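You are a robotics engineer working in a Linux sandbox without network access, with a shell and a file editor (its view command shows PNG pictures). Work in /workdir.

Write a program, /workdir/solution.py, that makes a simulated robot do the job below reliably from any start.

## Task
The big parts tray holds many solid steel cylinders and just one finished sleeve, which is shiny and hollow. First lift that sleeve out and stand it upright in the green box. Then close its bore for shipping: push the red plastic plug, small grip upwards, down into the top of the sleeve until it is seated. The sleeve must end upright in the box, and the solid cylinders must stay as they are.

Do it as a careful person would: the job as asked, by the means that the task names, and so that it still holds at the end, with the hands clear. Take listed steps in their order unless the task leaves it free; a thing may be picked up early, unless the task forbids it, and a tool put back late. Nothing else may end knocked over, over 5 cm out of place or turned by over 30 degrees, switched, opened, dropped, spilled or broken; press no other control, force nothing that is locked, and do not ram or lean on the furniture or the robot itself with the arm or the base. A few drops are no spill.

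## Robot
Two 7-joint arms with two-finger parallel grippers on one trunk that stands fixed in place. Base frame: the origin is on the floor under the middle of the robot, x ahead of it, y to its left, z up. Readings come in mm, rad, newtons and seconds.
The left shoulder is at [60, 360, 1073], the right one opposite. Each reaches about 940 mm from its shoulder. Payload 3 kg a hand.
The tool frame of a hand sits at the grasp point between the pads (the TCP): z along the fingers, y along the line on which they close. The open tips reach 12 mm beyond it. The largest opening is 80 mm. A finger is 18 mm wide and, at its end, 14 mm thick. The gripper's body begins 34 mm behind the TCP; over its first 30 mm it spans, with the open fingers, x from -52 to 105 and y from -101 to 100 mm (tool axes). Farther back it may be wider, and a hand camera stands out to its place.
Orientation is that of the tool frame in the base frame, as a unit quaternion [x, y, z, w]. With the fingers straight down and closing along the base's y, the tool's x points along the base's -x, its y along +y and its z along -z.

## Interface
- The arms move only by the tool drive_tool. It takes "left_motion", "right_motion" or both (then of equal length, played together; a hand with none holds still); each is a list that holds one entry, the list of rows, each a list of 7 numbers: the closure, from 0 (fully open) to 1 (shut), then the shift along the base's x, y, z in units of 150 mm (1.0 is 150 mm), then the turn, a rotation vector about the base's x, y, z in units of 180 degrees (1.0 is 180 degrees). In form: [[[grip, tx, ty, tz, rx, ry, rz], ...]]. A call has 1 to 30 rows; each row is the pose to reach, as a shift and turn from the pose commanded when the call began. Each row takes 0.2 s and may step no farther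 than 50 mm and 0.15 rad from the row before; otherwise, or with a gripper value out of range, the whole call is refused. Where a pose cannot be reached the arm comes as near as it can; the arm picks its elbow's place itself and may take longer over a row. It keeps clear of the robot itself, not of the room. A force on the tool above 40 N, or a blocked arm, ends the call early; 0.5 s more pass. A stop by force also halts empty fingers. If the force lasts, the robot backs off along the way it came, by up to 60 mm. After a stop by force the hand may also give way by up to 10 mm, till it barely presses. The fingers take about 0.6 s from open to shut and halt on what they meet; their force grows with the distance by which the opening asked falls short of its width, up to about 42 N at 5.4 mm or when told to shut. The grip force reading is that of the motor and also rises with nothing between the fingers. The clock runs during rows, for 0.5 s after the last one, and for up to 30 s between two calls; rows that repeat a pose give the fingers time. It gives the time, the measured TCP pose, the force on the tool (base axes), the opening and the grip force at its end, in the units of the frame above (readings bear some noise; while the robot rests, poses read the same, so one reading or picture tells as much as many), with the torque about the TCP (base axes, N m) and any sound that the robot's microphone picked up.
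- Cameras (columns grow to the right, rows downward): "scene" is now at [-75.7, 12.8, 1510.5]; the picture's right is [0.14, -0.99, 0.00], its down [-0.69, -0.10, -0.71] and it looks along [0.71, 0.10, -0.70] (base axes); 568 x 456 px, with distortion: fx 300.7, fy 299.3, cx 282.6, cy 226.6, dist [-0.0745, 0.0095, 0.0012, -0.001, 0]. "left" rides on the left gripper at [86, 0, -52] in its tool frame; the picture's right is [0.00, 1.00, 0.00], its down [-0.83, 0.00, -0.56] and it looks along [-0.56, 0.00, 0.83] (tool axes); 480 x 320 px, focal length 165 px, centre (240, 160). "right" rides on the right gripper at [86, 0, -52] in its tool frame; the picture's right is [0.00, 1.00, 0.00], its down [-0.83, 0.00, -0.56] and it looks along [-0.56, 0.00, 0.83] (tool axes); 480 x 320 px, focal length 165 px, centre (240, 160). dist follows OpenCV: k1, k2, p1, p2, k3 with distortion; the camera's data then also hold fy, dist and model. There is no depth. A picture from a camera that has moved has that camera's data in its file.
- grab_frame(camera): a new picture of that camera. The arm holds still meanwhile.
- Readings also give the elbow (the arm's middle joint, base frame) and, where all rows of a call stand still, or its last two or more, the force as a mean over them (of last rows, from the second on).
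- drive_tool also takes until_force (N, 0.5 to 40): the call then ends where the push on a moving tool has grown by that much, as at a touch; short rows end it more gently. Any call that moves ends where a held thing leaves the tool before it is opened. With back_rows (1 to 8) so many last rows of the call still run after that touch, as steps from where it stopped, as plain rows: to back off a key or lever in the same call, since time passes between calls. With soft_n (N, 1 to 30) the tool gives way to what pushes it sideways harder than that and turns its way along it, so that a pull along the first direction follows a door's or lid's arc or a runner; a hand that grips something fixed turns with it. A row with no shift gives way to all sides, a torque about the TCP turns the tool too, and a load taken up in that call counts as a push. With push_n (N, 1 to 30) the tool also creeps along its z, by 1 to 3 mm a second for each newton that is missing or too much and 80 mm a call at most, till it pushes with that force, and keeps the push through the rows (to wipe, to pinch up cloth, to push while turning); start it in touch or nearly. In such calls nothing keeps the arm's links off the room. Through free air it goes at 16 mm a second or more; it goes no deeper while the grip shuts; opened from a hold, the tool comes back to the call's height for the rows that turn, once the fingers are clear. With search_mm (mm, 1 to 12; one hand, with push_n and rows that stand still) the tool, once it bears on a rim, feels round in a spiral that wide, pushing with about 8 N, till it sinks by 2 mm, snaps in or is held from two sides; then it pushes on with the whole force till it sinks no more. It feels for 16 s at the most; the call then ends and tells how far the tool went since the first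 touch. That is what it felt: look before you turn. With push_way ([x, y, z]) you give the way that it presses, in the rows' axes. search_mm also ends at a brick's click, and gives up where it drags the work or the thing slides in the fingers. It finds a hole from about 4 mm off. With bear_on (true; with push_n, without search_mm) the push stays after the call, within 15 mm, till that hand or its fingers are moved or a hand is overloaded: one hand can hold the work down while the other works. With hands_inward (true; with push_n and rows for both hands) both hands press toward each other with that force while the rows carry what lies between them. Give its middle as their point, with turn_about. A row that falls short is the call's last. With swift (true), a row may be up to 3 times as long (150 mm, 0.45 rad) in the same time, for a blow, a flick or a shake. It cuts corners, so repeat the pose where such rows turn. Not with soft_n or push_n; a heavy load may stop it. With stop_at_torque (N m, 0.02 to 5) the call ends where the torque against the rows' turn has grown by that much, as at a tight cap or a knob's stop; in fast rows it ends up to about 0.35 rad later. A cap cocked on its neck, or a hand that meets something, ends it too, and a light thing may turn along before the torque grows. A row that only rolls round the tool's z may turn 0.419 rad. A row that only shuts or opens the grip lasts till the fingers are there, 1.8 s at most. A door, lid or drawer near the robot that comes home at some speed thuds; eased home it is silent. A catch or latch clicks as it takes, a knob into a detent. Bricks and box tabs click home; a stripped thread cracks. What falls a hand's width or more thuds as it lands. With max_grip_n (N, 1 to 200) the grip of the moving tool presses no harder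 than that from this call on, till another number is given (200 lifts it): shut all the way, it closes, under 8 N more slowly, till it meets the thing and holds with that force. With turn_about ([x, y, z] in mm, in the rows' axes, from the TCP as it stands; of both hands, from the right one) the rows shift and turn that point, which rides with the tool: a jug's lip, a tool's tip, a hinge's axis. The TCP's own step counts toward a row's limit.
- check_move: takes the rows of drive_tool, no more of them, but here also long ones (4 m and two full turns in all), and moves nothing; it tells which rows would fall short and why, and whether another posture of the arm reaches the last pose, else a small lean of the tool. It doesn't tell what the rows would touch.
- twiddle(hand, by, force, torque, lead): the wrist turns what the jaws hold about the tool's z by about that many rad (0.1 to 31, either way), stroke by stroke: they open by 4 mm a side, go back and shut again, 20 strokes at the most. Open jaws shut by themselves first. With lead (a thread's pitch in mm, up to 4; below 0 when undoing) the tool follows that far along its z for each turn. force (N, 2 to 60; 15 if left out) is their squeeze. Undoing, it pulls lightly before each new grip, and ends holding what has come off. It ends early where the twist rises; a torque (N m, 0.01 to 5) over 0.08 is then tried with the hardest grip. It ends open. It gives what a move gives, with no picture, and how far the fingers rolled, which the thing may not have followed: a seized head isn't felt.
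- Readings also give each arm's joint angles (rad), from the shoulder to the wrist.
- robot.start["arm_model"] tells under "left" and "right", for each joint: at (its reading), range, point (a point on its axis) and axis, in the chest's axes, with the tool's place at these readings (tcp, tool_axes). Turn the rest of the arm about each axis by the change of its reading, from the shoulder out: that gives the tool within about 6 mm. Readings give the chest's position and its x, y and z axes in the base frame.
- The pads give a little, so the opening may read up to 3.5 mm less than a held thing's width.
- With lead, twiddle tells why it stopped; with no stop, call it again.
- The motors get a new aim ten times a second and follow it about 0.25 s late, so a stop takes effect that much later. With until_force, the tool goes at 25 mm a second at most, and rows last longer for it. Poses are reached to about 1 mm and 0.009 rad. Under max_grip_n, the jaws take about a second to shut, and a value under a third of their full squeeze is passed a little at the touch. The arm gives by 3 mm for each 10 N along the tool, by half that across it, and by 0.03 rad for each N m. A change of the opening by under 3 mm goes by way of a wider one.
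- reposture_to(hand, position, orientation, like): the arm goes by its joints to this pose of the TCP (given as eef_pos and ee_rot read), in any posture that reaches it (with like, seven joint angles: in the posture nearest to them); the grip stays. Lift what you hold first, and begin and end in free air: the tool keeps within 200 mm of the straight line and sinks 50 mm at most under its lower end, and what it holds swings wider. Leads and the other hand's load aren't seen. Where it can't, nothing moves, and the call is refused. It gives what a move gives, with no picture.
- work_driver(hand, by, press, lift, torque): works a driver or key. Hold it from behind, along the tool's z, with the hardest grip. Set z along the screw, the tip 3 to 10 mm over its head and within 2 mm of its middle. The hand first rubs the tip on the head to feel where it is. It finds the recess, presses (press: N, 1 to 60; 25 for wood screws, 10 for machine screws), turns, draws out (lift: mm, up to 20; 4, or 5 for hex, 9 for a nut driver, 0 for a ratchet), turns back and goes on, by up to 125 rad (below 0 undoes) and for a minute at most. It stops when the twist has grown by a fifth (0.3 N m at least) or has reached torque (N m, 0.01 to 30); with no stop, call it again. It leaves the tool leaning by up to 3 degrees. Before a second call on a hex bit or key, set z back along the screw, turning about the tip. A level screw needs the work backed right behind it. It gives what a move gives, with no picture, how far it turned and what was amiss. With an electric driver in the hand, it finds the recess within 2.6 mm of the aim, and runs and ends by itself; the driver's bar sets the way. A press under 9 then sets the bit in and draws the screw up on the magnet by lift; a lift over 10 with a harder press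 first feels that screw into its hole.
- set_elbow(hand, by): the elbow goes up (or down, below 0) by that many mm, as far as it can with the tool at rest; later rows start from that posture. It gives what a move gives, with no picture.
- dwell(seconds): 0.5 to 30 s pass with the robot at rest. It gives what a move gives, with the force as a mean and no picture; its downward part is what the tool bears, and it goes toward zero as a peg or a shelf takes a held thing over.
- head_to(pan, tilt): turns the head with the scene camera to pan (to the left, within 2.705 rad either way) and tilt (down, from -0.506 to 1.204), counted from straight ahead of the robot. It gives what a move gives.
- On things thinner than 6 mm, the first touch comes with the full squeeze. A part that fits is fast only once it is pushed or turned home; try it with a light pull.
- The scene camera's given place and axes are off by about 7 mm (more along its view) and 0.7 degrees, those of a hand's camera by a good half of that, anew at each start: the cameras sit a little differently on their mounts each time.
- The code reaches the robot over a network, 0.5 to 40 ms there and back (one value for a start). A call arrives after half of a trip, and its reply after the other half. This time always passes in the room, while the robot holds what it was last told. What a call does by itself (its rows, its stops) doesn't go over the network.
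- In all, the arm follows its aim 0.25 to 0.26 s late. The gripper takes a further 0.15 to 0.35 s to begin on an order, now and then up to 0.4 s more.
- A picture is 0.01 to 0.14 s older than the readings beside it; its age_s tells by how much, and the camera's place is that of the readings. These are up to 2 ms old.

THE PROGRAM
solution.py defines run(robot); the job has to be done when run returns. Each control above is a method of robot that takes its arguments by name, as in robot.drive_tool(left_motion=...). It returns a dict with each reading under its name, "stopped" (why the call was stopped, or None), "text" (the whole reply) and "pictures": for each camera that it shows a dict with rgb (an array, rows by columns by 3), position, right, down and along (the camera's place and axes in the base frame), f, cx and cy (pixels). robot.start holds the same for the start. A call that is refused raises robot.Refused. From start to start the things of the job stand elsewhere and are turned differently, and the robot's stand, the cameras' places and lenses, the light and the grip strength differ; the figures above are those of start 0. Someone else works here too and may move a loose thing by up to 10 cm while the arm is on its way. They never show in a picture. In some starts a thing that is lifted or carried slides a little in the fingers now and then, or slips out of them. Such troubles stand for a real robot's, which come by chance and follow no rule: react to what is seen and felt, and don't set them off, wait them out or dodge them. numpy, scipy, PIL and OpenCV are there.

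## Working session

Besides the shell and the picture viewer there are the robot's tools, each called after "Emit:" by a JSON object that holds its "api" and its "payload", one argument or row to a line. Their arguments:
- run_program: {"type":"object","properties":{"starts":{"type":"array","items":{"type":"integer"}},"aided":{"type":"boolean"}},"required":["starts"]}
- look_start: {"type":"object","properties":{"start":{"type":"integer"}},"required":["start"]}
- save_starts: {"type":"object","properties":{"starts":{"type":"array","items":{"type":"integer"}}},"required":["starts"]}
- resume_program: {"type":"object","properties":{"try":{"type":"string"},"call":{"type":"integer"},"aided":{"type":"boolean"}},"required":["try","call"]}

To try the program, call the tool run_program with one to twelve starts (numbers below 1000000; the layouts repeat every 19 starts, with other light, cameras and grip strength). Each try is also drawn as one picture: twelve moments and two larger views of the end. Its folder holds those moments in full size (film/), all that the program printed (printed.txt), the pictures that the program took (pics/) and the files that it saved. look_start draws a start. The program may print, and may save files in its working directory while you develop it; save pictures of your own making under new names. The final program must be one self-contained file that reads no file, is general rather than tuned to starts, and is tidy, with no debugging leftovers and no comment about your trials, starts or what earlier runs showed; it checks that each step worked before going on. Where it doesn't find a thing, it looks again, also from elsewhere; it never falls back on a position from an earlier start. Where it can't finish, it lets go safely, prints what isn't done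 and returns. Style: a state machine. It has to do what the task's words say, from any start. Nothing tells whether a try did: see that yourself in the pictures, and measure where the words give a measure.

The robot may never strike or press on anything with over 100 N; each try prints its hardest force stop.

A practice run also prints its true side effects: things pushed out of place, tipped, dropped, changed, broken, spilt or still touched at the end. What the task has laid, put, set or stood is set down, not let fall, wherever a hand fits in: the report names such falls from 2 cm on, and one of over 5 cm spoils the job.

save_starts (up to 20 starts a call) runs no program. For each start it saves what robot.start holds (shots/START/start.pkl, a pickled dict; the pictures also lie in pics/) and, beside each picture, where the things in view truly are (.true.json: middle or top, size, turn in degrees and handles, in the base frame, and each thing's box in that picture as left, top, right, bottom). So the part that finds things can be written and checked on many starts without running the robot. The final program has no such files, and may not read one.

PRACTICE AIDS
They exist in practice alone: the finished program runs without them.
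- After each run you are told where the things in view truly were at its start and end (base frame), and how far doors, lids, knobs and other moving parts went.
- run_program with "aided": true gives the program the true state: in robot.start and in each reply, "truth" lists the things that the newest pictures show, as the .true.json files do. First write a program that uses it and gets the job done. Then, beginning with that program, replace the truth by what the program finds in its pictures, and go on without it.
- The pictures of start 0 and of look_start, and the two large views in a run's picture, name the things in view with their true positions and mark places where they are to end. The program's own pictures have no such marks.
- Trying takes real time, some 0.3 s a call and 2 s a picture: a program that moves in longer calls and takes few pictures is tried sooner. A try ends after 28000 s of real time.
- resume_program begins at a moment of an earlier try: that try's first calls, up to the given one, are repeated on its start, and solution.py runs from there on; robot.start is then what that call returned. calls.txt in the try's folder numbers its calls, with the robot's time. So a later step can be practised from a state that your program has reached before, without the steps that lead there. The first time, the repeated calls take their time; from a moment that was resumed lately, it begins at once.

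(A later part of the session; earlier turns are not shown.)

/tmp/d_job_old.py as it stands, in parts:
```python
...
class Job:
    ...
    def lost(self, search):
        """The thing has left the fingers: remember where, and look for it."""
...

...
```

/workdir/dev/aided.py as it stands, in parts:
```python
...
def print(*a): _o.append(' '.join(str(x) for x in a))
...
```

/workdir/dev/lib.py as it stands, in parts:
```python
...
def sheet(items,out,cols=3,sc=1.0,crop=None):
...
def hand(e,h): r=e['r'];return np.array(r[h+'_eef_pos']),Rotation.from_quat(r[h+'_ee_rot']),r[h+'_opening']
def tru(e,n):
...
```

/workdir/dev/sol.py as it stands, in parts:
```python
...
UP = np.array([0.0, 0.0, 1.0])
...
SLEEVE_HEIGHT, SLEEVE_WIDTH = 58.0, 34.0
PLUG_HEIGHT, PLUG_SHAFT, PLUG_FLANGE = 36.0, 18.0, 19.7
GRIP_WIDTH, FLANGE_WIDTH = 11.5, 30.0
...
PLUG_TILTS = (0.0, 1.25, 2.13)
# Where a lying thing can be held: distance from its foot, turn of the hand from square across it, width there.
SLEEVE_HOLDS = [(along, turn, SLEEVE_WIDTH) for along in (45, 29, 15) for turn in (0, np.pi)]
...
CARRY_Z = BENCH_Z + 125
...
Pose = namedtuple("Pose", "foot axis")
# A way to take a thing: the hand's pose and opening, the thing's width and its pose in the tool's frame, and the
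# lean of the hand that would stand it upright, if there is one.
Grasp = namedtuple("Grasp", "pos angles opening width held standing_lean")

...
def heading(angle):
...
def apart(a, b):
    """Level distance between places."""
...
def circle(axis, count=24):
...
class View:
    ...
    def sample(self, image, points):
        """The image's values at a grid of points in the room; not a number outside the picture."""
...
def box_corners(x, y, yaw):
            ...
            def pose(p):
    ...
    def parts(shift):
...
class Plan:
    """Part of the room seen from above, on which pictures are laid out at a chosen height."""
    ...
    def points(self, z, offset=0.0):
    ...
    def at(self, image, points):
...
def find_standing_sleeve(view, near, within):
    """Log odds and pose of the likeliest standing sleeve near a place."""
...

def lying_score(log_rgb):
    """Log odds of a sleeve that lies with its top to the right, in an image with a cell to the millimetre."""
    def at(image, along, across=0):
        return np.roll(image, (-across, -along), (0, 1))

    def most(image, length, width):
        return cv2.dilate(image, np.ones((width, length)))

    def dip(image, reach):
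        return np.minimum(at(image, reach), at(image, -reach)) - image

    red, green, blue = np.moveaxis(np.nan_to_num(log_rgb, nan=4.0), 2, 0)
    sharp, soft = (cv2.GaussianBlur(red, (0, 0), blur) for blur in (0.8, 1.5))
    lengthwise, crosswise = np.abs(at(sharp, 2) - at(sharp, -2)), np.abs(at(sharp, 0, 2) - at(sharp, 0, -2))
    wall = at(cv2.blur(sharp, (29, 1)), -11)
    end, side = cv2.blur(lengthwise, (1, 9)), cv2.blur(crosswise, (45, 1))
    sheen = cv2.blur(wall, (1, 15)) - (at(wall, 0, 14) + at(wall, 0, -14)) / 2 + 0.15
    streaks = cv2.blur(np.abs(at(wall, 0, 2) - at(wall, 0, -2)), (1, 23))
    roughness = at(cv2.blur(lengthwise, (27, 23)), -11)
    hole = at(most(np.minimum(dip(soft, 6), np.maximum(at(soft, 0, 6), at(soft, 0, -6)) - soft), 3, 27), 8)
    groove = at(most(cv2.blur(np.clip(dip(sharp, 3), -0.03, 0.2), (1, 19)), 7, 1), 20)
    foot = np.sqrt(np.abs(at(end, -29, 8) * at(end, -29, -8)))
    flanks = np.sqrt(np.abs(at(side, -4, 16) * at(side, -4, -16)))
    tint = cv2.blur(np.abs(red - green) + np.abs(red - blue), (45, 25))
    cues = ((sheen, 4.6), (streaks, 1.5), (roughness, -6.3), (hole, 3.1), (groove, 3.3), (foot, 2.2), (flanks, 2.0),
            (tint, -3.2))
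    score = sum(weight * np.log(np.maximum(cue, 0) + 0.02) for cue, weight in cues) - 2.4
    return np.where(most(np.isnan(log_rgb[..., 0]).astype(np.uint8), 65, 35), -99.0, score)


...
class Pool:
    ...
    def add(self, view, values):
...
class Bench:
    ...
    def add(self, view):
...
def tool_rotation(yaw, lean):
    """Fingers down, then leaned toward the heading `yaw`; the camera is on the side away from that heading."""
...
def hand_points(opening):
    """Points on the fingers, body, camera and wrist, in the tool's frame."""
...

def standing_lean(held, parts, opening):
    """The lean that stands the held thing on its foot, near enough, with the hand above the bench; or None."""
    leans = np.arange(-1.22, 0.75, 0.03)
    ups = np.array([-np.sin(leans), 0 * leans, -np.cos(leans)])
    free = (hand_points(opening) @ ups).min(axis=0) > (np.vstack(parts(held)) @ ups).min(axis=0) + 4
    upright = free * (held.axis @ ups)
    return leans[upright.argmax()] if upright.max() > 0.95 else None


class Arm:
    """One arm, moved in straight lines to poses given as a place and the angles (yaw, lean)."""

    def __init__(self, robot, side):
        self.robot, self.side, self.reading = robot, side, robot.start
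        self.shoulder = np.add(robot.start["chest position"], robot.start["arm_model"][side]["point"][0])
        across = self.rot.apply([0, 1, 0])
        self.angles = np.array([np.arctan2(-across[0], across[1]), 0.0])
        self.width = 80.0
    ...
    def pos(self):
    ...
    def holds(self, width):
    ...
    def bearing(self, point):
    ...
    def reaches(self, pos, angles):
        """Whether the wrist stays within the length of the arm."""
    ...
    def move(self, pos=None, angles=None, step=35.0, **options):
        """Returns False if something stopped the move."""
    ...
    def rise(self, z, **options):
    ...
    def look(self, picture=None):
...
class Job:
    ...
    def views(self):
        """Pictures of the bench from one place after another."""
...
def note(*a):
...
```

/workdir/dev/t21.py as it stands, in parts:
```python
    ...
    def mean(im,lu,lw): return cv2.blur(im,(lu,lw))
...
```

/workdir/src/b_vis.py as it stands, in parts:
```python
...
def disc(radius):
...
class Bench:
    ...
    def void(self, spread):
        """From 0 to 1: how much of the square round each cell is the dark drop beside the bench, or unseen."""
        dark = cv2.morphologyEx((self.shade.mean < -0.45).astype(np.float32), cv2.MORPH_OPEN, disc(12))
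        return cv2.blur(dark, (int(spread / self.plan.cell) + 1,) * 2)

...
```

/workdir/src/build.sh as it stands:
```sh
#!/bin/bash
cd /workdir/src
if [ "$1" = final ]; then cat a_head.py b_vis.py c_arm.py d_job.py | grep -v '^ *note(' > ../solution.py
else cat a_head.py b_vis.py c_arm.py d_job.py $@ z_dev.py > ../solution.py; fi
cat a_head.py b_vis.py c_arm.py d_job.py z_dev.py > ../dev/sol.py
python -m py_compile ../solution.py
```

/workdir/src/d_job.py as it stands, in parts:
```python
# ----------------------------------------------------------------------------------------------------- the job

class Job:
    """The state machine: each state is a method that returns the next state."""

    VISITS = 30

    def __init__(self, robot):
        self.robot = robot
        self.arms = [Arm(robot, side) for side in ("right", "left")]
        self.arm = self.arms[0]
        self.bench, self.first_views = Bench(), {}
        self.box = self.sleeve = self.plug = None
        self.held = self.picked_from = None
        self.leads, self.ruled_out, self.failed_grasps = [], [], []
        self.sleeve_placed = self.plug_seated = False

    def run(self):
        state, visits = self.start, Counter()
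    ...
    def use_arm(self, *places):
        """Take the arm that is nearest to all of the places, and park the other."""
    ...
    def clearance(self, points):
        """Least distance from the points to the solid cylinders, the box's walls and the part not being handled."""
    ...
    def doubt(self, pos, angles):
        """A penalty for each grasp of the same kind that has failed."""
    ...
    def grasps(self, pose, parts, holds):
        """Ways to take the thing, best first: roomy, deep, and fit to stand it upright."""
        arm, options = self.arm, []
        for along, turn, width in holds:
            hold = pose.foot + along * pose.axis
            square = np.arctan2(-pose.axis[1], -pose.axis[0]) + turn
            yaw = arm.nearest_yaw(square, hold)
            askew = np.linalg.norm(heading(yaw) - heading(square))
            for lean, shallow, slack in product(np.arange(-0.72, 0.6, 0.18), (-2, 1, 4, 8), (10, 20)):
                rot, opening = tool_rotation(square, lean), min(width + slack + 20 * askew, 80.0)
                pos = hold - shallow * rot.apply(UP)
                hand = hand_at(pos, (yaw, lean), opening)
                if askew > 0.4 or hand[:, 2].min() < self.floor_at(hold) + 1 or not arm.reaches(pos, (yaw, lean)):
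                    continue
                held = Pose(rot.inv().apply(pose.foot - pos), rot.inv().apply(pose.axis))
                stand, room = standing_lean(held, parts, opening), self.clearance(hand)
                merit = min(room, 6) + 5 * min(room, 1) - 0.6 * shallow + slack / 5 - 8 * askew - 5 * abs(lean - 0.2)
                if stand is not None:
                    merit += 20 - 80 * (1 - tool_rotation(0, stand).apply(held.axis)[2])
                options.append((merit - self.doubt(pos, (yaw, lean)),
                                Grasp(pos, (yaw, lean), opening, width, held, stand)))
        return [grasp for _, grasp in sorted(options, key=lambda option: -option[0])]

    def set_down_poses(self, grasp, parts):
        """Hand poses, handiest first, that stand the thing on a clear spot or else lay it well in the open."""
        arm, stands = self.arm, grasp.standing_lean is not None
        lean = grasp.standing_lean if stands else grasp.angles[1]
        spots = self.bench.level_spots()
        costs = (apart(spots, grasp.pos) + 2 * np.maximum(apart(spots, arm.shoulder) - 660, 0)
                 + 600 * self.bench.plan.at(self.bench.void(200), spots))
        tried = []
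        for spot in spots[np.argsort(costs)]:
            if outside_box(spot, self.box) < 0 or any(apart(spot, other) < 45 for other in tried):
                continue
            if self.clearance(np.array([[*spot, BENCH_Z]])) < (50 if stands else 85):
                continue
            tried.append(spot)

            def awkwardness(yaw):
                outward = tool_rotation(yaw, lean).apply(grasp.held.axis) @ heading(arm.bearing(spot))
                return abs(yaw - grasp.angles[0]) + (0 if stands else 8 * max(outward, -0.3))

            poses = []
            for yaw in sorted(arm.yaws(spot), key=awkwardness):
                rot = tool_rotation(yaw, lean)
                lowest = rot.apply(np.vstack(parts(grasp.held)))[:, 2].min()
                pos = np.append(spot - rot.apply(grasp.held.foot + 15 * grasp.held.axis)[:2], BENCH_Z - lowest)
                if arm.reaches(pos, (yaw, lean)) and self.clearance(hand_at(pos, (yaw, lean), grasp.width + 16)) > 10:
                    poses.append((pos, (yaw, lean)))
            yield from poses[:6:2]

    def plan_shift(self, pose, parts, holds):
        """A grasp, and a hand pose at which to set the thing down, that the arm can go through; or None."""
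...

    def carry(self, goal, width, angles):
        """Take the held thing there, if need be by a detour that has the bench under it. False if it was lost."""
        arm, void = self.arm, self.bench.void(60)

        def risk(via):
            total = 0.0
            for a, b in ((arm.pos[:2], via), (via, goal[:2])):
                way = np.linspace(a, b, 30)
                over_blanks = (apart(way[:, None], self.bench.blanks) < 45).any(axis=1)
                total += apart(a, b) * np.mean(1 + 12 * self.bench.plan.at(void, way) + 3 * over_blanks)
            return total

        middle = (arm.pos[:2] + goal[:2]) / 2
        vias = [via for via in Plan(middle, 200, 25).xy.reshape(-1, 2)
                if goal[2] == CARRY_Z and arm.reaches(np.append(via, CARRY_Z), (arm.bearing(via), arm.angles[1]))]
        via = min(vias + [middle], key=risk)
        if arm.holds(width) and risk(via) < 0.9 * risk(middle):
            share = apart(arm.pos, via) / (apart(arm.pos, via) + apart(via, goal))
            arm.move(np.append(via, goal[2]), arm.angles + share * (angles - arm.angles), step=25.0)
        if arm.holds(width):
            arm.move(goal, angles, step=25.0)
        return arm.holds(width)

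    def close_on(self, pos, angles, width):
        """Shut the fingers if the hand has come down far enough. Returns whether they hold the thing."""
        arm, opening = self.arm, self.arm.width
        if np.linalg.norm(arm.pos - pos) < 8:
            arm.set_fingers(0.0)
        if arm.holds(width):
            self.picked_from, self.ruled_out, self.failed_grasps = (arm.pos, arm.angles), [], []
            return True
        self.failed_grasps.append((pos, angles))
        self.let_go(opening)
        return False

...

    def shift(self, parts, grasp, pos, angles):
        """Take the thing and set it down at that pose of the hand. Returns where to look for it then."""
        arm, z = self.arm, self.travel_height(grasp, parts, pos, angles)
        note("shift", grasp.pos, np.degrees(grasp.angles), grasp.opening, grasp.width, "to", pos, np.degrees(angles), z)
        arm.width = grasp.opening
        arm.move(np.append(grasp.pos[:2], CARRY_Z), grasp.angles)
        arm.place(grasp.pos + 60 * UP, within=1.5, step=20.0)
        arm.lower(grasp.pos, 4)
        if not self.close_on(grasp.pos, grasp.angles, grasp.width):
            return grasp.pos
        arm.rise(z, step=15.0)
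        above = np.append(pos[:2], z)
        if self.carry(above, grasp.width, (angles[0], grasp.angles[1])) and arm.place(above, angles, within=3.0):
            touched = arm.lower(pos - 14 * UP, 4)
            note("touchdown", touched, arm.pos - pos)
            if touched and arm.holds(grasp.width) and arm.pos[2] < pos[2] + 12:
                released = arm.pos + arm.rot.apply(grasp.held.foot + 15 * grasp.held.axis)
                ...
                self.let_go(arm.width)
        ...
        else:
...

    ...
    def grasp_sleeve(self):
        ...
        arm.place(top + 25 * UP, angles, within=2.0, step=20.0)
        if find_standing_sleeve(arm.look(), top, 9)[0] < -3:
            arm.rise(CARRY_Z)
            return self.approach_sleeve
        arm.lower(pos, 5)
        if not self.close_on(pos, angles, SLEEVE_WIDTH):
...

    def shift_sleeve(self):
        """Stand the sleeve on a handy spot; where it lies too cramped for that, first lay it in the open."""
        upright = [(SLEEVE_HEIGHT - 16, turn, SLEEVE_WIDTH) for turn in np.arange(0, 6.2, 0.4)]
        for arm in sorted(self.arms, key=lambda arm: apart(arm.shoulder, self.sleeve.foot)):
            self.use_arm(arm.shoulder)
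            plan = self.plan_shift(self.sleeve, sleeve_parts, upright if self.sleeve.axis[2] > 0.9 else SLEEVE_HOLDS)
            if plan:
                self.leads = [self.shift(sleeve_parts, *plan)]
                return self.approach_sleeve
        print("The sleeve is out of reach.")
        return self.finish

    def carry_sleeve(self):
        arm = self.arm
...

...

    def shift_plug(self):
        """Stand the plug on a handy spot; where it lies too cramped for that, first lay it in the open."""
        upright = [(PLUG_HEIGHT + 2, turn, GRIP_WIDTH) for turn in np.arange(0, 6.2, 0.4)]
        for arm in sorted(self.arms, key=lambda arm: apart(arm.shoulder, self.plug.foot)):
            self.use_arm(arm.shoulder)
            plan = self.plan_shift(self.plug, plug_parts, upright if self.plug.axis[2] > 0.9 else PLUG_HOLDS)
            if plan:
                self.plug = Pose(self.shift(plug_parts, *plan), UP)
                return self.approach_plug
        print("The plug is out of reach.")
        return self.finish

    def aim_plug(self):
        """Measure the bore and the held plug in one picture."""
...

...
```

View /tmp/a.png

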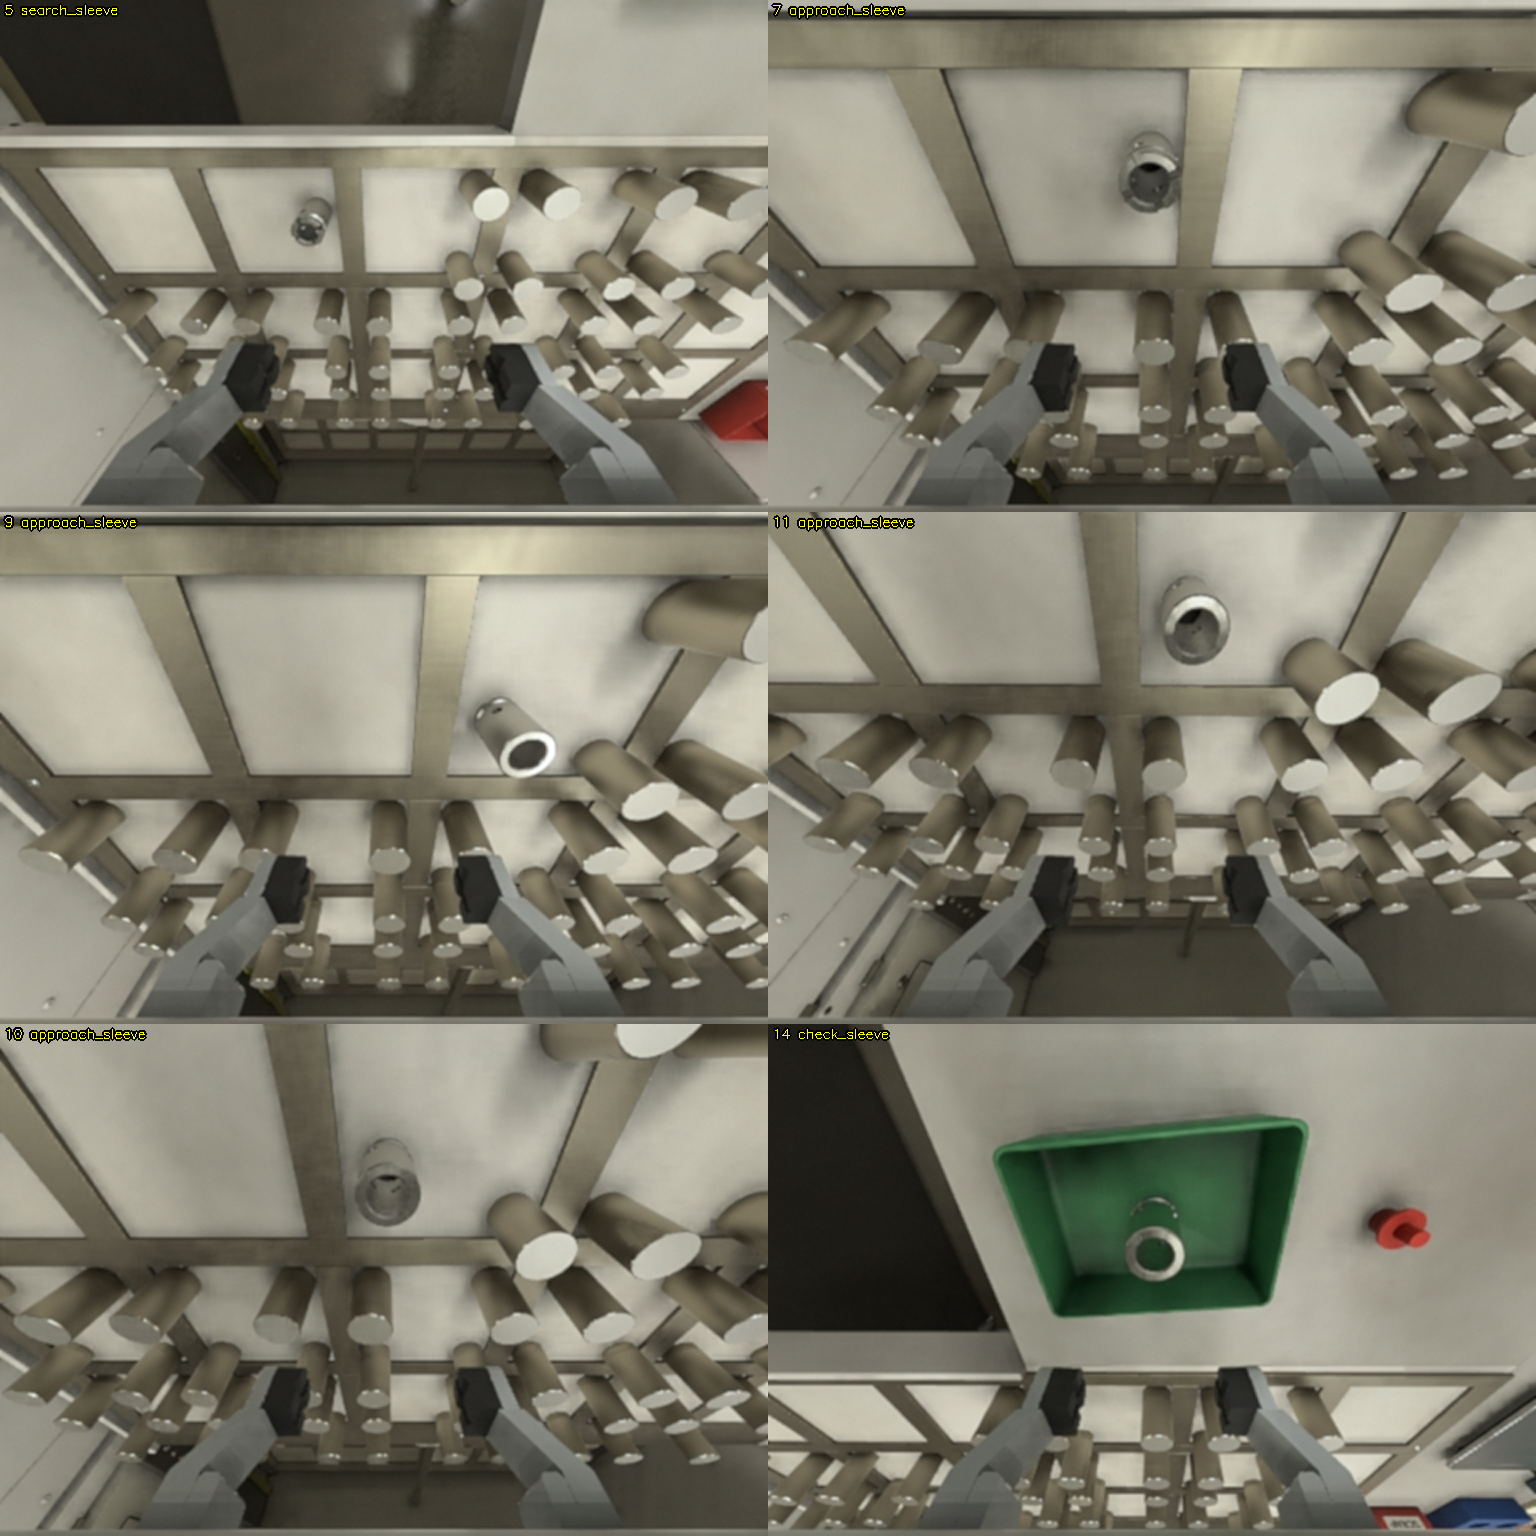

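```bash
cd /workdir; cat > dev/t32.py <<'E'
import sys,glob;sys.path.insert(0,'/workdir/dev')
from lib import *
import sol
items=[]
for run in sys.argv[1:]:
    L,get=views('/workdir/runs/'+run);n=0
    for i,e in enumerate(L):
        if e['tag']!='grasp_sleeve': continue
        t=tru(e,'turned sleeve')
        if not t or 20<t['tilt']<160: continue
        n+=1
        if n>1 and t['tilt']<20: continue
        v=get(i);c=np.array(t['centre']);top=c+[0,0,29]
        P=sol.Plan(top[:2],25,.25);a=v.sample(v.rgb,P.points(top[2]))
        b0=np.arctan2(*(v.origin-c)[1::-1]);an=b0+np.linspace(-1.4,1.4,201);z=np.linspace(33,-33,201)
        pts=c+17*np.stack([np.cos(an),np.sin(an),0*an],1)[None]+z[:,None,None]*np.array([0,0,1.])
        s=v.sample(v.rgb,pts)
        items.append((f'{run[-7:]} {i} {t["tilt"]}',np.clip(np.nan_to_num(np.hstack([a,s])),0,255).astype(np.uint8)))
sheet(items,'/tmp/a.png',cols=3)
E
python dev/t32.py 019_start15 019_start10 019_start13 019_start22 019_start24 019_start6 018_start2 018_start8 018_start46 012_start7 012_start16
```

```text
(no output)
```

View /tmp/a.png

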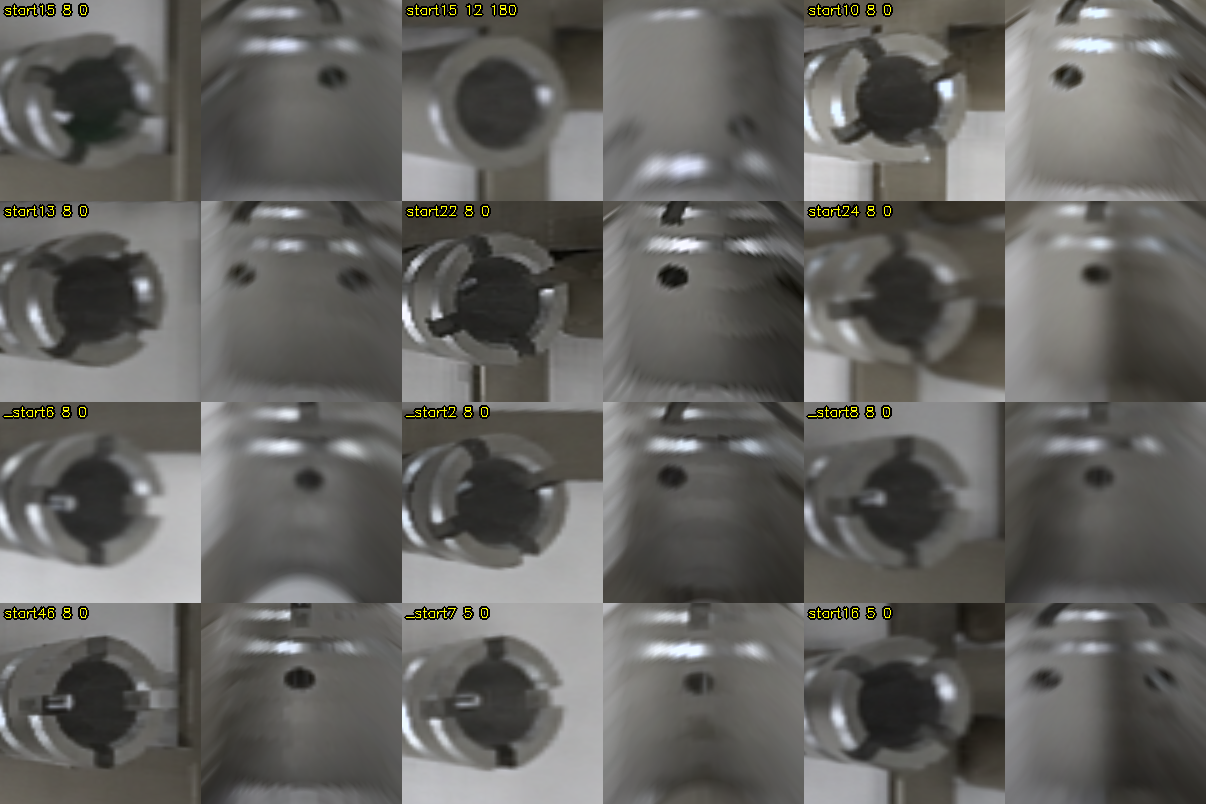

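```bash
cd /workdir; python - <<'E'
p='src/b_vis.py';s=open(p).read()
new='''def crown_cues(view, top):
    """Above zero if a standing sleeve's upper end is the one with the notches, the groove and the holes."""
    turns = np.arctan2(*(view.origin - top)[1::-1]) + np.linspace(-np.pi, np.pi, 72, endpoint=False)
    round_ = np.array([heading(turn) for turn in turns])
    rim = view.sample(view.log_rgb[..., 0], top + np.linspace(12.5, 15.5, 4)[:, None, None] * round_).mean(axis=0)
    dips = np.minimum(np.roll(rim, 4), np.roll(rim, -4)) - rim
    notches = np.sort(dips.reshape(4, -1), axis=0)[1:].mean(axis=0).max()
    wall = view.sample(view.log_rgb[..., 0], top + 17 * round_[24:49] - np.arange(0, 58, 1.0)[:, None, None] * UP)
    spots = np.minimum(np.roll(wall, 5, axis=0), np.roll(wall, -5, axis=0)) - wall
    bands = np.abs(np.roll(wall, 2, axis=0) - np.roll(wall, -2, axis=0)).mean(axis=1)
    return notches, spots[17:25].max(), spots[34:42].max(), bands[8:16].max(), bands[42:50].max()


def lying_score('''
s=s.replace('def lying_score(',new,1);open(p,'w').write(s)
E
src/build.sh; cat > dev/t33.py <<'E'
import sys,glob;sys.path.insert(0,'/workdir/dev')
from lib import *
import sol
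R=[]
for run in sorted(sum((glob.glob('/workdir/runs/'+p+'*') for p in sys.argv[1:]),[])):
    try: L,get=views(run)
    except Exception: continue
    for i,e in enumerate(L):
        if e['tag'] not in('grasp_sleeve','fetch') or e.get('cam')=='scene': continue
        t=tru(e,'turned sleeve')
        if not t or 20<t['tilt']<160: continue
        c=np.array(t['centre']);top=c+[0,0,29]
        if np.linalg.norm(hand(e,e['cam'])[0]-top-[0,0,25])>12: continue
        v=get(i);o,p=sol.find_standing_sleeve(v,top,9)
        f=sol.crown_cues(v,p.foot+[0,0,58]);R.append((t['tilt']>90,*f))
        if t['tilt']>90 or f[0]<.12: print(run[-11:],i,t['tilt'],np.round(f,2))
R=np.array(R);U=R[R[:,0]==0,1:];print(len(U));print(np.round(np.percentile(U,[0,5,25,50,95],axis=0),2))
pickle.dump(R,open('/tmp/crown.pkl','wb'))
E
python dev/t33.py 012 014 015 017 018 019
python - <<'E'
import glob,re
o=[]
for r in sorted(glob.glob('/workdir/runs/01[289]*')):
    st='';z0=None
    for l in open(r+'/out.txt'):
        if l.startswith('STATE'): st=l.split()[1]
        m=re.match(r'\s+([\d.]+) ([lr]) \[(.*?)\].* op ([\d.]+)',l)
        if not m: continue
        z=eval(m[3])[2];op=float(m[4])
        if st=='grasp_sleeve' and z<790 and op<36: z0=z
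        if st.startswith(('set_sl','stand','place')) and 'force on the tool' in l and z0: o.append((r[-11:],round(z-z0)));z0=None
print(o)
E
```

```text
019_start15 12 180 [0.01 0.06 0.37 0.03 0.32]
69
[[ 0.18  0.39 -0.03  0.17  0.05]
 [ 0.25  0.58 -0.01  0.22  0.06]
 [ 0.36  0.7   0.01  0.26  0.06]
 [ 0.46  0.89  0.03  0.34  0.07]
 [ 0.82  1.45  0.09  0.69  0.13]]
[('012_start16', -1), ('012_start19', -1), ('012_start20', 4), ('012_start28', 4), ('/012_start6', -1), ('/012_start7', 4), ('/012_start8', 4), ('/018_start2', -1), ('018_start46', 4), ('/018_start8', 4), ('019_start10', 4), ('019_start13', 4), ('019_start15', 4), ('019_start24', 4), ('/019_start6', -1)]
```

```bash
cd /workdir; python - <<'E'
p='src/b_vis.py';s=open(p).read()
old=s[s.index('def crown_cues('):s.index('def lying_score(')]
new='''def crown_is_up(view, sleeve):
    """Whether a standing sleeve shows its four notches, its groove and its holes at the upper end."""
    top, red = sleeve.foot + SLEEVE_HEIGHT * UP, view.log_rgb[..., 0]
    facing = np.arctan2(*(view.origin - top)[1::-1])
    spokes = np.array([heading(facing + turn) for turn in np.radians(range(-180, 180, 5))])
    rim = view.sample(red, top + np.linspace(12.5, 15.5, 4)[:, None, None] * spokes).mean(axis=0)
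    dips = np.minimum(np.roll(rim, 4), np.roll(rim, -4)) - rim
    notches = np.sort(dips.reshape(4, -1), axis=0)[1:].mean(axis=0).max()
    wall = view.sample(red, top + SLEEVE_WIDTH / 2 * spokes[24:49] - np.arange(6.0, 30.0)[:, None, None] * UP)
    groove = np.abs(wall[:8] - wall[4:12]).mean(axis=1).max()
    hole = (np.minimum(wall[6:14], wall[16:]) - wall[11:19]).max()
    note("crown", notches, groove, hole)
    return not 2 * notches + groove + hole < 0.6


'''
s=s.replace(old,new);open(p,'w').write(s)

p='src/c_arm.py';s=open(p).read()
old=s[s.index('def standing_lean('):s.index('class Arm:')]
new='''def lean_for_tilt(held, parts, opening, tilt):
    """The lean that rests the held thing nearest to that tilt with the hand above the bench, and what it misses by."""
    leans = np.arange(-1.22, 0.75, 0.03)
    ups = np.array([-np.sin(leans), 0 * leans, -np.cos(leans)])
    free = (hand_points(opening) @ ups).min(axis=0) > (np.vstack(parts(held)) @ ups).min(axis=0) + 4
    misses = np.where(free, np.abs(np.arccos(np.clip(held.axis @ ups, -1, 1)) - tilt), np.pi)
    return leans[misses.argmin()], misses.min()


'''
s=s.replace(old,new);open(p,'w').write(s)

p='src/a_head.py';s=open(p).read()
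s=s.replace('''# lean of the hand that would stand it upright, if there is one.
Grasp = namedtuple("Grasp", "pos angles opening width held standing_lean")''','''# lean of the hand with which to set it down.
Grasp = namedtuple("Grasp", "pos angles opening width held end_lean")''')
open(p,'w').write(s)

p='src/d_job.py';s=open(p).read()
s=s.replace('''        """Ways to take the thing, best first: roomy, deep, and fit to stand it upright."""
        arm, options = self.arm, []
''','''        """Ways to take the thing, best first: roomy, deep, and fit to stand it up (or lay it, if it is upside down)."""
        arm, options, tilt = self.arm, [], np.pi / 2 if pose.axis[2] < -0.9 else 0.0
''')
s=s.replace('''                stand, room = standing_lean(held, parts, opening), self.clearance(hand)
''','''                room = self.clearance(hand)
''')
s=s.replace('''                if stand is not None:
                    merit += 20 - 80 * (1 - tool_rotation(0, stand).apply(held.axis)[2])
                options.append((merit - self.doubt(pos, (yaw, lean)),
                                Grasp(pos, (yaw, lean), opening, width, held, stand)))
''','''                end_lean, miss = lean_for_tilt(held, parts, opening, tilt)
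                end_lean, gain = (end_lean, 20 - 40 * miss ** 2) if miss < 0.32 else (lean, 0)
                options.append((merit + gain - self.doubt(pos, (yaw, lean)),
                                Grasp(pos, (yaw, lean), opening, width, held, end_lean)))
''')
s=s.replace('''        arm, stands = self.arm, grasp.standing_lean is not None
        lean = grasp.standing_lean if stands else grasp.angles[1]
''','''        arm, lean = self.arm, grasp.end_lean
        stands = abs(tool_rotation(0, lean).apply(grasp.held.axis)[2]) > 0.9
''')
old=s[s.index('    def carry(self'):s.index('    def close_on(')]
new='''    def carry(self, goal, width, angles):
        """Take the held thing there, if need be by a detour that keeps it well over the bench. False if it was lost."""
        arm, void = self.arm, self.bench.void(170)

        def cost(via, lean):
            legs = ((arm.pos[:2], via), (via, goal[:2]))
            risks = [self.bench.plan.at(void, np.linspace(*leg, 30)).mean() for leg in legs]
            return sum(apart(*leg) * (1 + 25 * risk) for leg, risk in zip(legs, risks)) + 600 * (lean - arm.angles[1])

        straight = ((arm.pos[:2] + goal[:2]) / 2, arm.angles[1])
        detours = [(via, lean) for via in Plan(straight[0], 250, 25).xy.reshape(-1, 2)
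                   for lean in arm.angles[1] + np.array([0, 0.12, 0.24])
                   if goal[2] == CARRY_Z and arm.reaches(np.append(via, CARRY_Z), (arm.bearing(via), lean))]
        via, lean = min(detours + [straight], key=lambda stop: cost(*stop))
        if arm.holds(width) and cost(via, lean) < 0.85 * cost(*straight):
            yaw = arm.bearing(via) if lean > arm.angles[1] else (arm.angles[0] + angles[0]) / 2
            arm.move(np.append(via, CARRY_Z), (yaw, lean), step=25.0)
        if arm.holds(width):
            arm.move(goal, angles, step=25.0)
        return arm.holds(width)

'''
s=s.replace(old,new)
s=s.replace('''        if find_standing_sleeve(arm.look(), top, 9)[0] < -3:
            arm.rise(CARRY_Z)
            return self.approach_sleeve
''','''        view = arm.look()
        odds, sleeve = find_standing_sleeve(view, top, 9)
        if odds < -3:
            arm.rise(CARRY_Z)
            return self.approach_sleeve
        if not crown_is_up(view, sleeve):
            self.sleeve = Pose(top, -UP)
            arm.rise(CARRY_Z)
            return self.shift_sleeve
''')
old=s[s.index('    def shift_sleeve(self'):s.index('    def carry_sleeve(')]
new='''    def shift_sleeve(self):
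        """Stand the sleeve on a handy spot; if it is upside down or too cramped for that, first lay it in the open."""
        place = self.shift(self.sleeve, sleeve_parts, sleeve_holds(self.sleeve))
        if place is None:
            print("The sleeve is out of reach.")
            return self.finish
        self.leads = [place]
        return self.approach_sleeve

'''
s=s.replace(old,new)
old=s[s.index('    def shift_plug(self'):s.index('    def aim_plug(')]
new='''    def shift_plug(self):
        """Stand the plug on a handy spot; if it is too cramped for that, first lay it in the open."""
        place = self.shift(self.plug, plug_parts, plug_holds(self.plug))
        if place is None:
            print("The plug is out of reach.")
            return self.finish
        self.plug = Pose(place, UP)
        return self.approach_plug

'''
s=s.replace(old,new)
s=s.replace('''    def shift(self, parts, grasp, pos, angles):
        """Take the thing and set it down at that pose of the hand. Returns where to look for it then."""
''','''    def shift(self, pose, parts, holds):
        """Move the thing to a better pose with either arm. Returns where to look for it then; None if neither can."""
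        for arm in sorted(self.arms, key=lambda arm: apart(arm.shoulder, pose.foot)):
            self.use_arm(arm.shoulder)
            plan = self.plan_shift(pose, parts, holds)
            if plan:
                return self.pick_and_set_down(parts, *plan)
        return None

    def pick_and_set_down(self, parts, grasp, pos, angles):
        """Take the thing and set it down at that pose of the hand. Returns where it was last."""
''')
s=s.replace('''# ----------------------------------------------------------------------------------------------------- the job

''','''# ----------------------------------------------------------------------------------------------------- the job

def sleeve_holds(sleeve):
    """Where it can be held: distance from its foot, turn of the hand from square across it, and width there."""
    if abs(sleeve.axis[2]) > 0.9:
        return [(29 + 13 * sleeve.axis[2], turn, SLEEVE_WIDTH) for turn in np.arange(0, 6.2, 0.4)]
    across = [(along, turn, SLEEVE_WIDTH) for along in (45, 29, 15) for turn in (0, np.pi)]
    return across + [(29, turn, SLEEVE_HEIGHT) for turn in (-np.pi / 2, np.pi / 2)]


def plug_holds(plug):
    if plug.axis[2] > 0.9:
        return [(PLUG_HEIGHT + 2, turn, GRIP_WIDTH) for turn in np.arange(0, 6.2, 0.4)]
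    across = [(along, turn, width) for along, width in ((34, GRIP_WIDTH), (20, FLANGE_WIDTH)) for turn in (0, np.pi)]
    return across + [(18, turn, PLUG_HEIGHT + 3) for turn in (-np.pi / 2, np.pi / 2)]


''')
open(p,'w').write(s)
p='src/a_head.py';s=open(p).read()
old=s[s.index('# Where a lying thing can be held'):s.index('PAD = ')]
s=s.replace(old,'');open(p,'w').write(s)
E
src/build.sh; cat > dev/fake.py <<'E'
import sys;sys.path.insert(0,'/workdir/dev')
from lib import *
import sol
class FakeRobot:
    Refused=KeyError
    def __init__(s,start): s.start=start;s.r=dict(start);s.path=[]
    def check_move(s,**k): return {'text':'every row is in reach'}
    def drive_tool(s,**k):
        h='left' if 'left_motion' in k else 'right';row=np.array(k[h+'_motion'][0][-1]);r=dict(s.r)
        r[h+'_eef_pos']=np.array(r[h+'_eef_pos'])+150*row[1:4];r[h+'_ee_rot']=(Rotation.from_rotvec(row[4:]*np.pi)*Rotation.from_quat(r[h+'_ee_rot'])).as_quat()
        r[h+'_opening']=34 if row[0]==1 else 80*(1-row[0]);r['stopped']=None;s.r=r;s.path.append((r[h+'_eef_pos'],));return r
def job(run):
    L,get=views(run);R=FakeRobot(L[0]['r']);j=sol.Job(R)
    for c in('left','right'): j.bench.add(get(0,c))
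    for i in [i for i,e in enumerate(L) if e['tag'] in('search_sleeve','before')][:5]: j.bench.add(get(i))
    t=[tru(e,'pass box') for e in L if tru(e,'pass box')][0];j.box=np.array([*t['top'][:2],np.radians(t['yaw'])])
    j.plug=sol.Pose(np.array([tru(e,'bore plug') for e in L if tru(e,'bore plug')][0]['centre'])-[0,0,18],sol.UP)
    return j,R,L
def mapimg(j):
    im=np.clip(np.exp(j.bench.shade.mean)*200,0,255);im=np.dstack([im,im,im*(1-j.bench.void(1))+255*j.bench.void(1)]).astype(np.uint8).copy()
    px=lambda p:tuple(np.int32((np.asarray(p)[:2]-j.bench.plan.xy[0,0])/2.5).tolist())
    for b in j.bench.blanks: cv2.circle(im,px(b),7,(200,120,0),-1)
    cv2.polylines(im,[cv2.convexHull(np.int32([px(c) for c in sol.box_corners(*j.box)]))],True,(0,160,0),2)
    return im,px
E
cat > dev/t34.py <<'E'
from fake import *
import time
items=[]
for run in sys.argv[1:]:
    j,R,L=job('/workdir/runs/'+run);c=[tru(e,'turned sleeve') for e in L if tru(e,'turned sleeve')][0]['centre']
    a=j.arm;a.width=0;a.move([*c[:2],860],(0,0));R.path=[(a.pos,)];t=time.time();an=[]
    mv=a.move
    a.move=lambda p,ang,**k:(an.append(np.round(ang,2).tolist()),mv(p,ang,**k))[1]
    j.carry(np.append(j.box[:2],860),34,(0,0));print(run,round(time.time()-t,2),an,[np.round(p[0][:2]).tolist() for p in R.path])
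    im,px=mapimg(j);cv2.polylines(im,[np.int32([px(p[0]) for p in R.path])],False,(255,0,0),2);items.append((run,im[60:480]))
sheet(items,'/tmp/a.png',cols=4)
E
python dev/t34.py 019_start22 019_start6 019_start24 019_start13 018_start2 018_start8 019_start10 019_start15
```

```text
019_start22 0.1 [[0.0, 0.0], [0, 0]] [[749.0, -317.0], [686.0, 73.0], [472.0, 113.0]]
019_start6 0.1 [[0.47, 0.24], [0, 0]] [[742.0, -365.0], [794.0, 14.0], [497.0, 43.0]]
019_start24 0.1 [[0.0, 0.0], [0, 0]] [[797.0, -208.0], [723.0, 1.0], [449.0, 260.0]]
019_start13 0.11 [[0.0, 0.0], [0, 0]] [[685.0, -341.0], [718.0, 22.0], [452.0, 84.0]]
018_start2 0.12 [[0.0, 0.0], [0, 0]] [[647.0, -375.0], [750.0, -91.0], [502.0, 143.0]]
018_start8 0.1 [[0.0, 0.0], [0, 0]] [[745.0, -207.0], [732.0, 49.0], [470.0, 255.0]]
019_start10 0.1 [[0.0, 0.0], [0, 0]] [[744.0, -174.0], [687.0, 28.0], [380.0, 81.0]]
019_start15 0.1 [[0.0, 0.0], [0, 0]] [[749.0, -262.0], [742.0, 16.0], [485.0, 95.0]]
```

View /tmp/a.png

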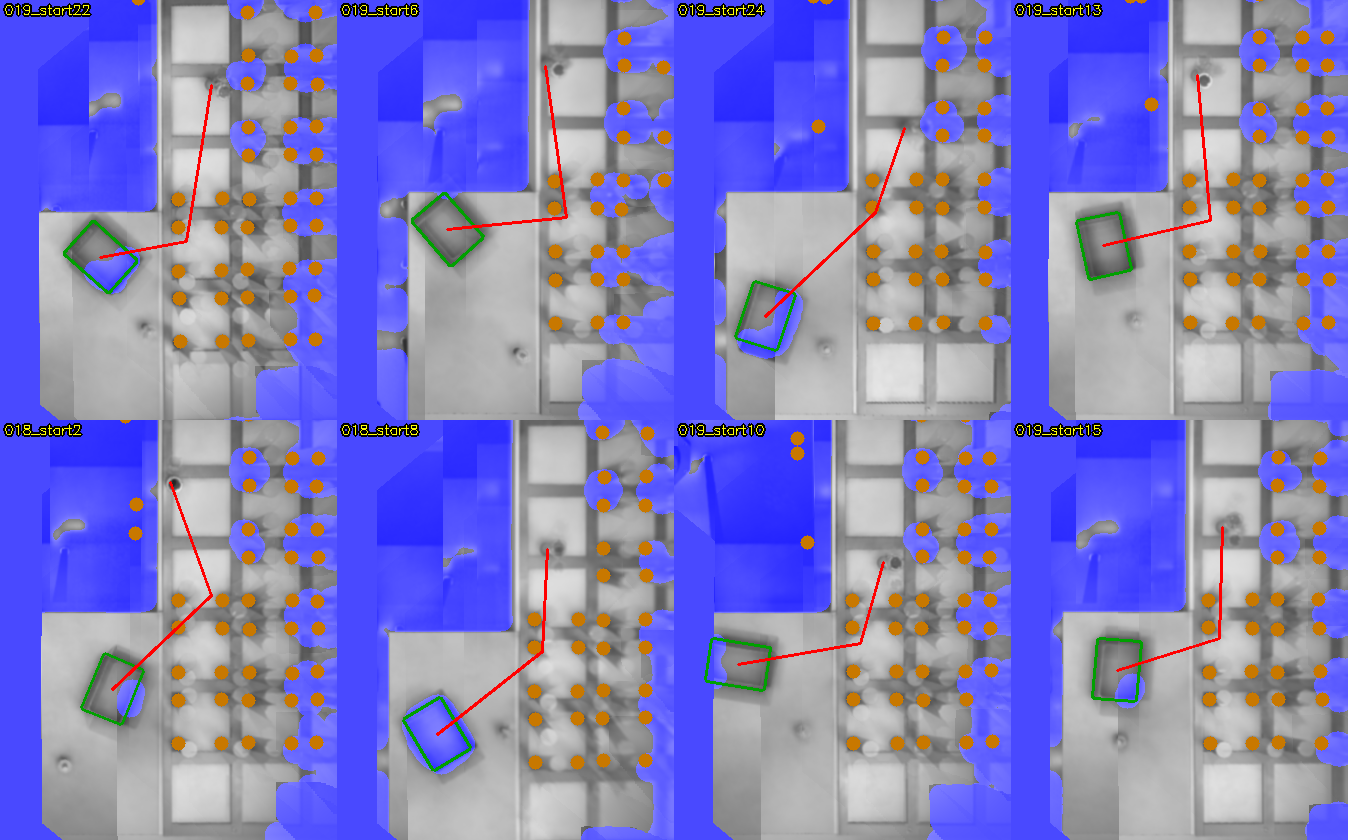

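```bash
cd /workdir; python - <<'E'
p='src/b_vis.py';s=open(p).read()
s=s.replace("cv2.MORPH_OPEN, disc(12))","cv2.MORPH_OPEN, np.ones((55, 55)))");open(p,'w').write(s)
E
cat > src/p4.py <<'E'

class _H(Job):
    flips=0
    def grasp_sleeve(s):
        if s.flips==0:
            s.flips=1;s.sleeve=Pose(s.sleeve.foot+58*UP,-UP);return s.shift_sleeve
        return Job.grasp_sleeve(s)
    def shift_sleeve(s):
        if s.flips==1 and abs(s.sleeve.axis[2])<.5 and not s.failed_grasps:
            s.sleeve=Pose(s.sleeve.foot+58*s.sleeve.axis,-s.sleeve.axis)
        elif s.flips==1 and s.sleeve.axis[2]<-.5 and getattr(s,'n',0): s.flips=2
        s.n=1
        return Job.shift_sleeve(s)
    def search_plug(s): return None
def run(robot): _H(robot).run()
E
src/build.sh p4.py; python dev/t34.py 019_start22 019_start6 018_start8
```

```text
019_start22 0.1 [[0.0, 0.0], [0, 0]] [[749.0, -317.0], [686.0, 73.0], [472.0, 113.0]]
019_start6 0.1 [[0.47, 0.24], [0, 0]] [[742.0, -365.0], [794.0, 14.0], [497.0, 43.0]]
018_start8 0.09 [[0.0, 0.0], [0, 0]] [[745.0, -207.0], [758.0, -1.0], [470.0, 255.0]]
```

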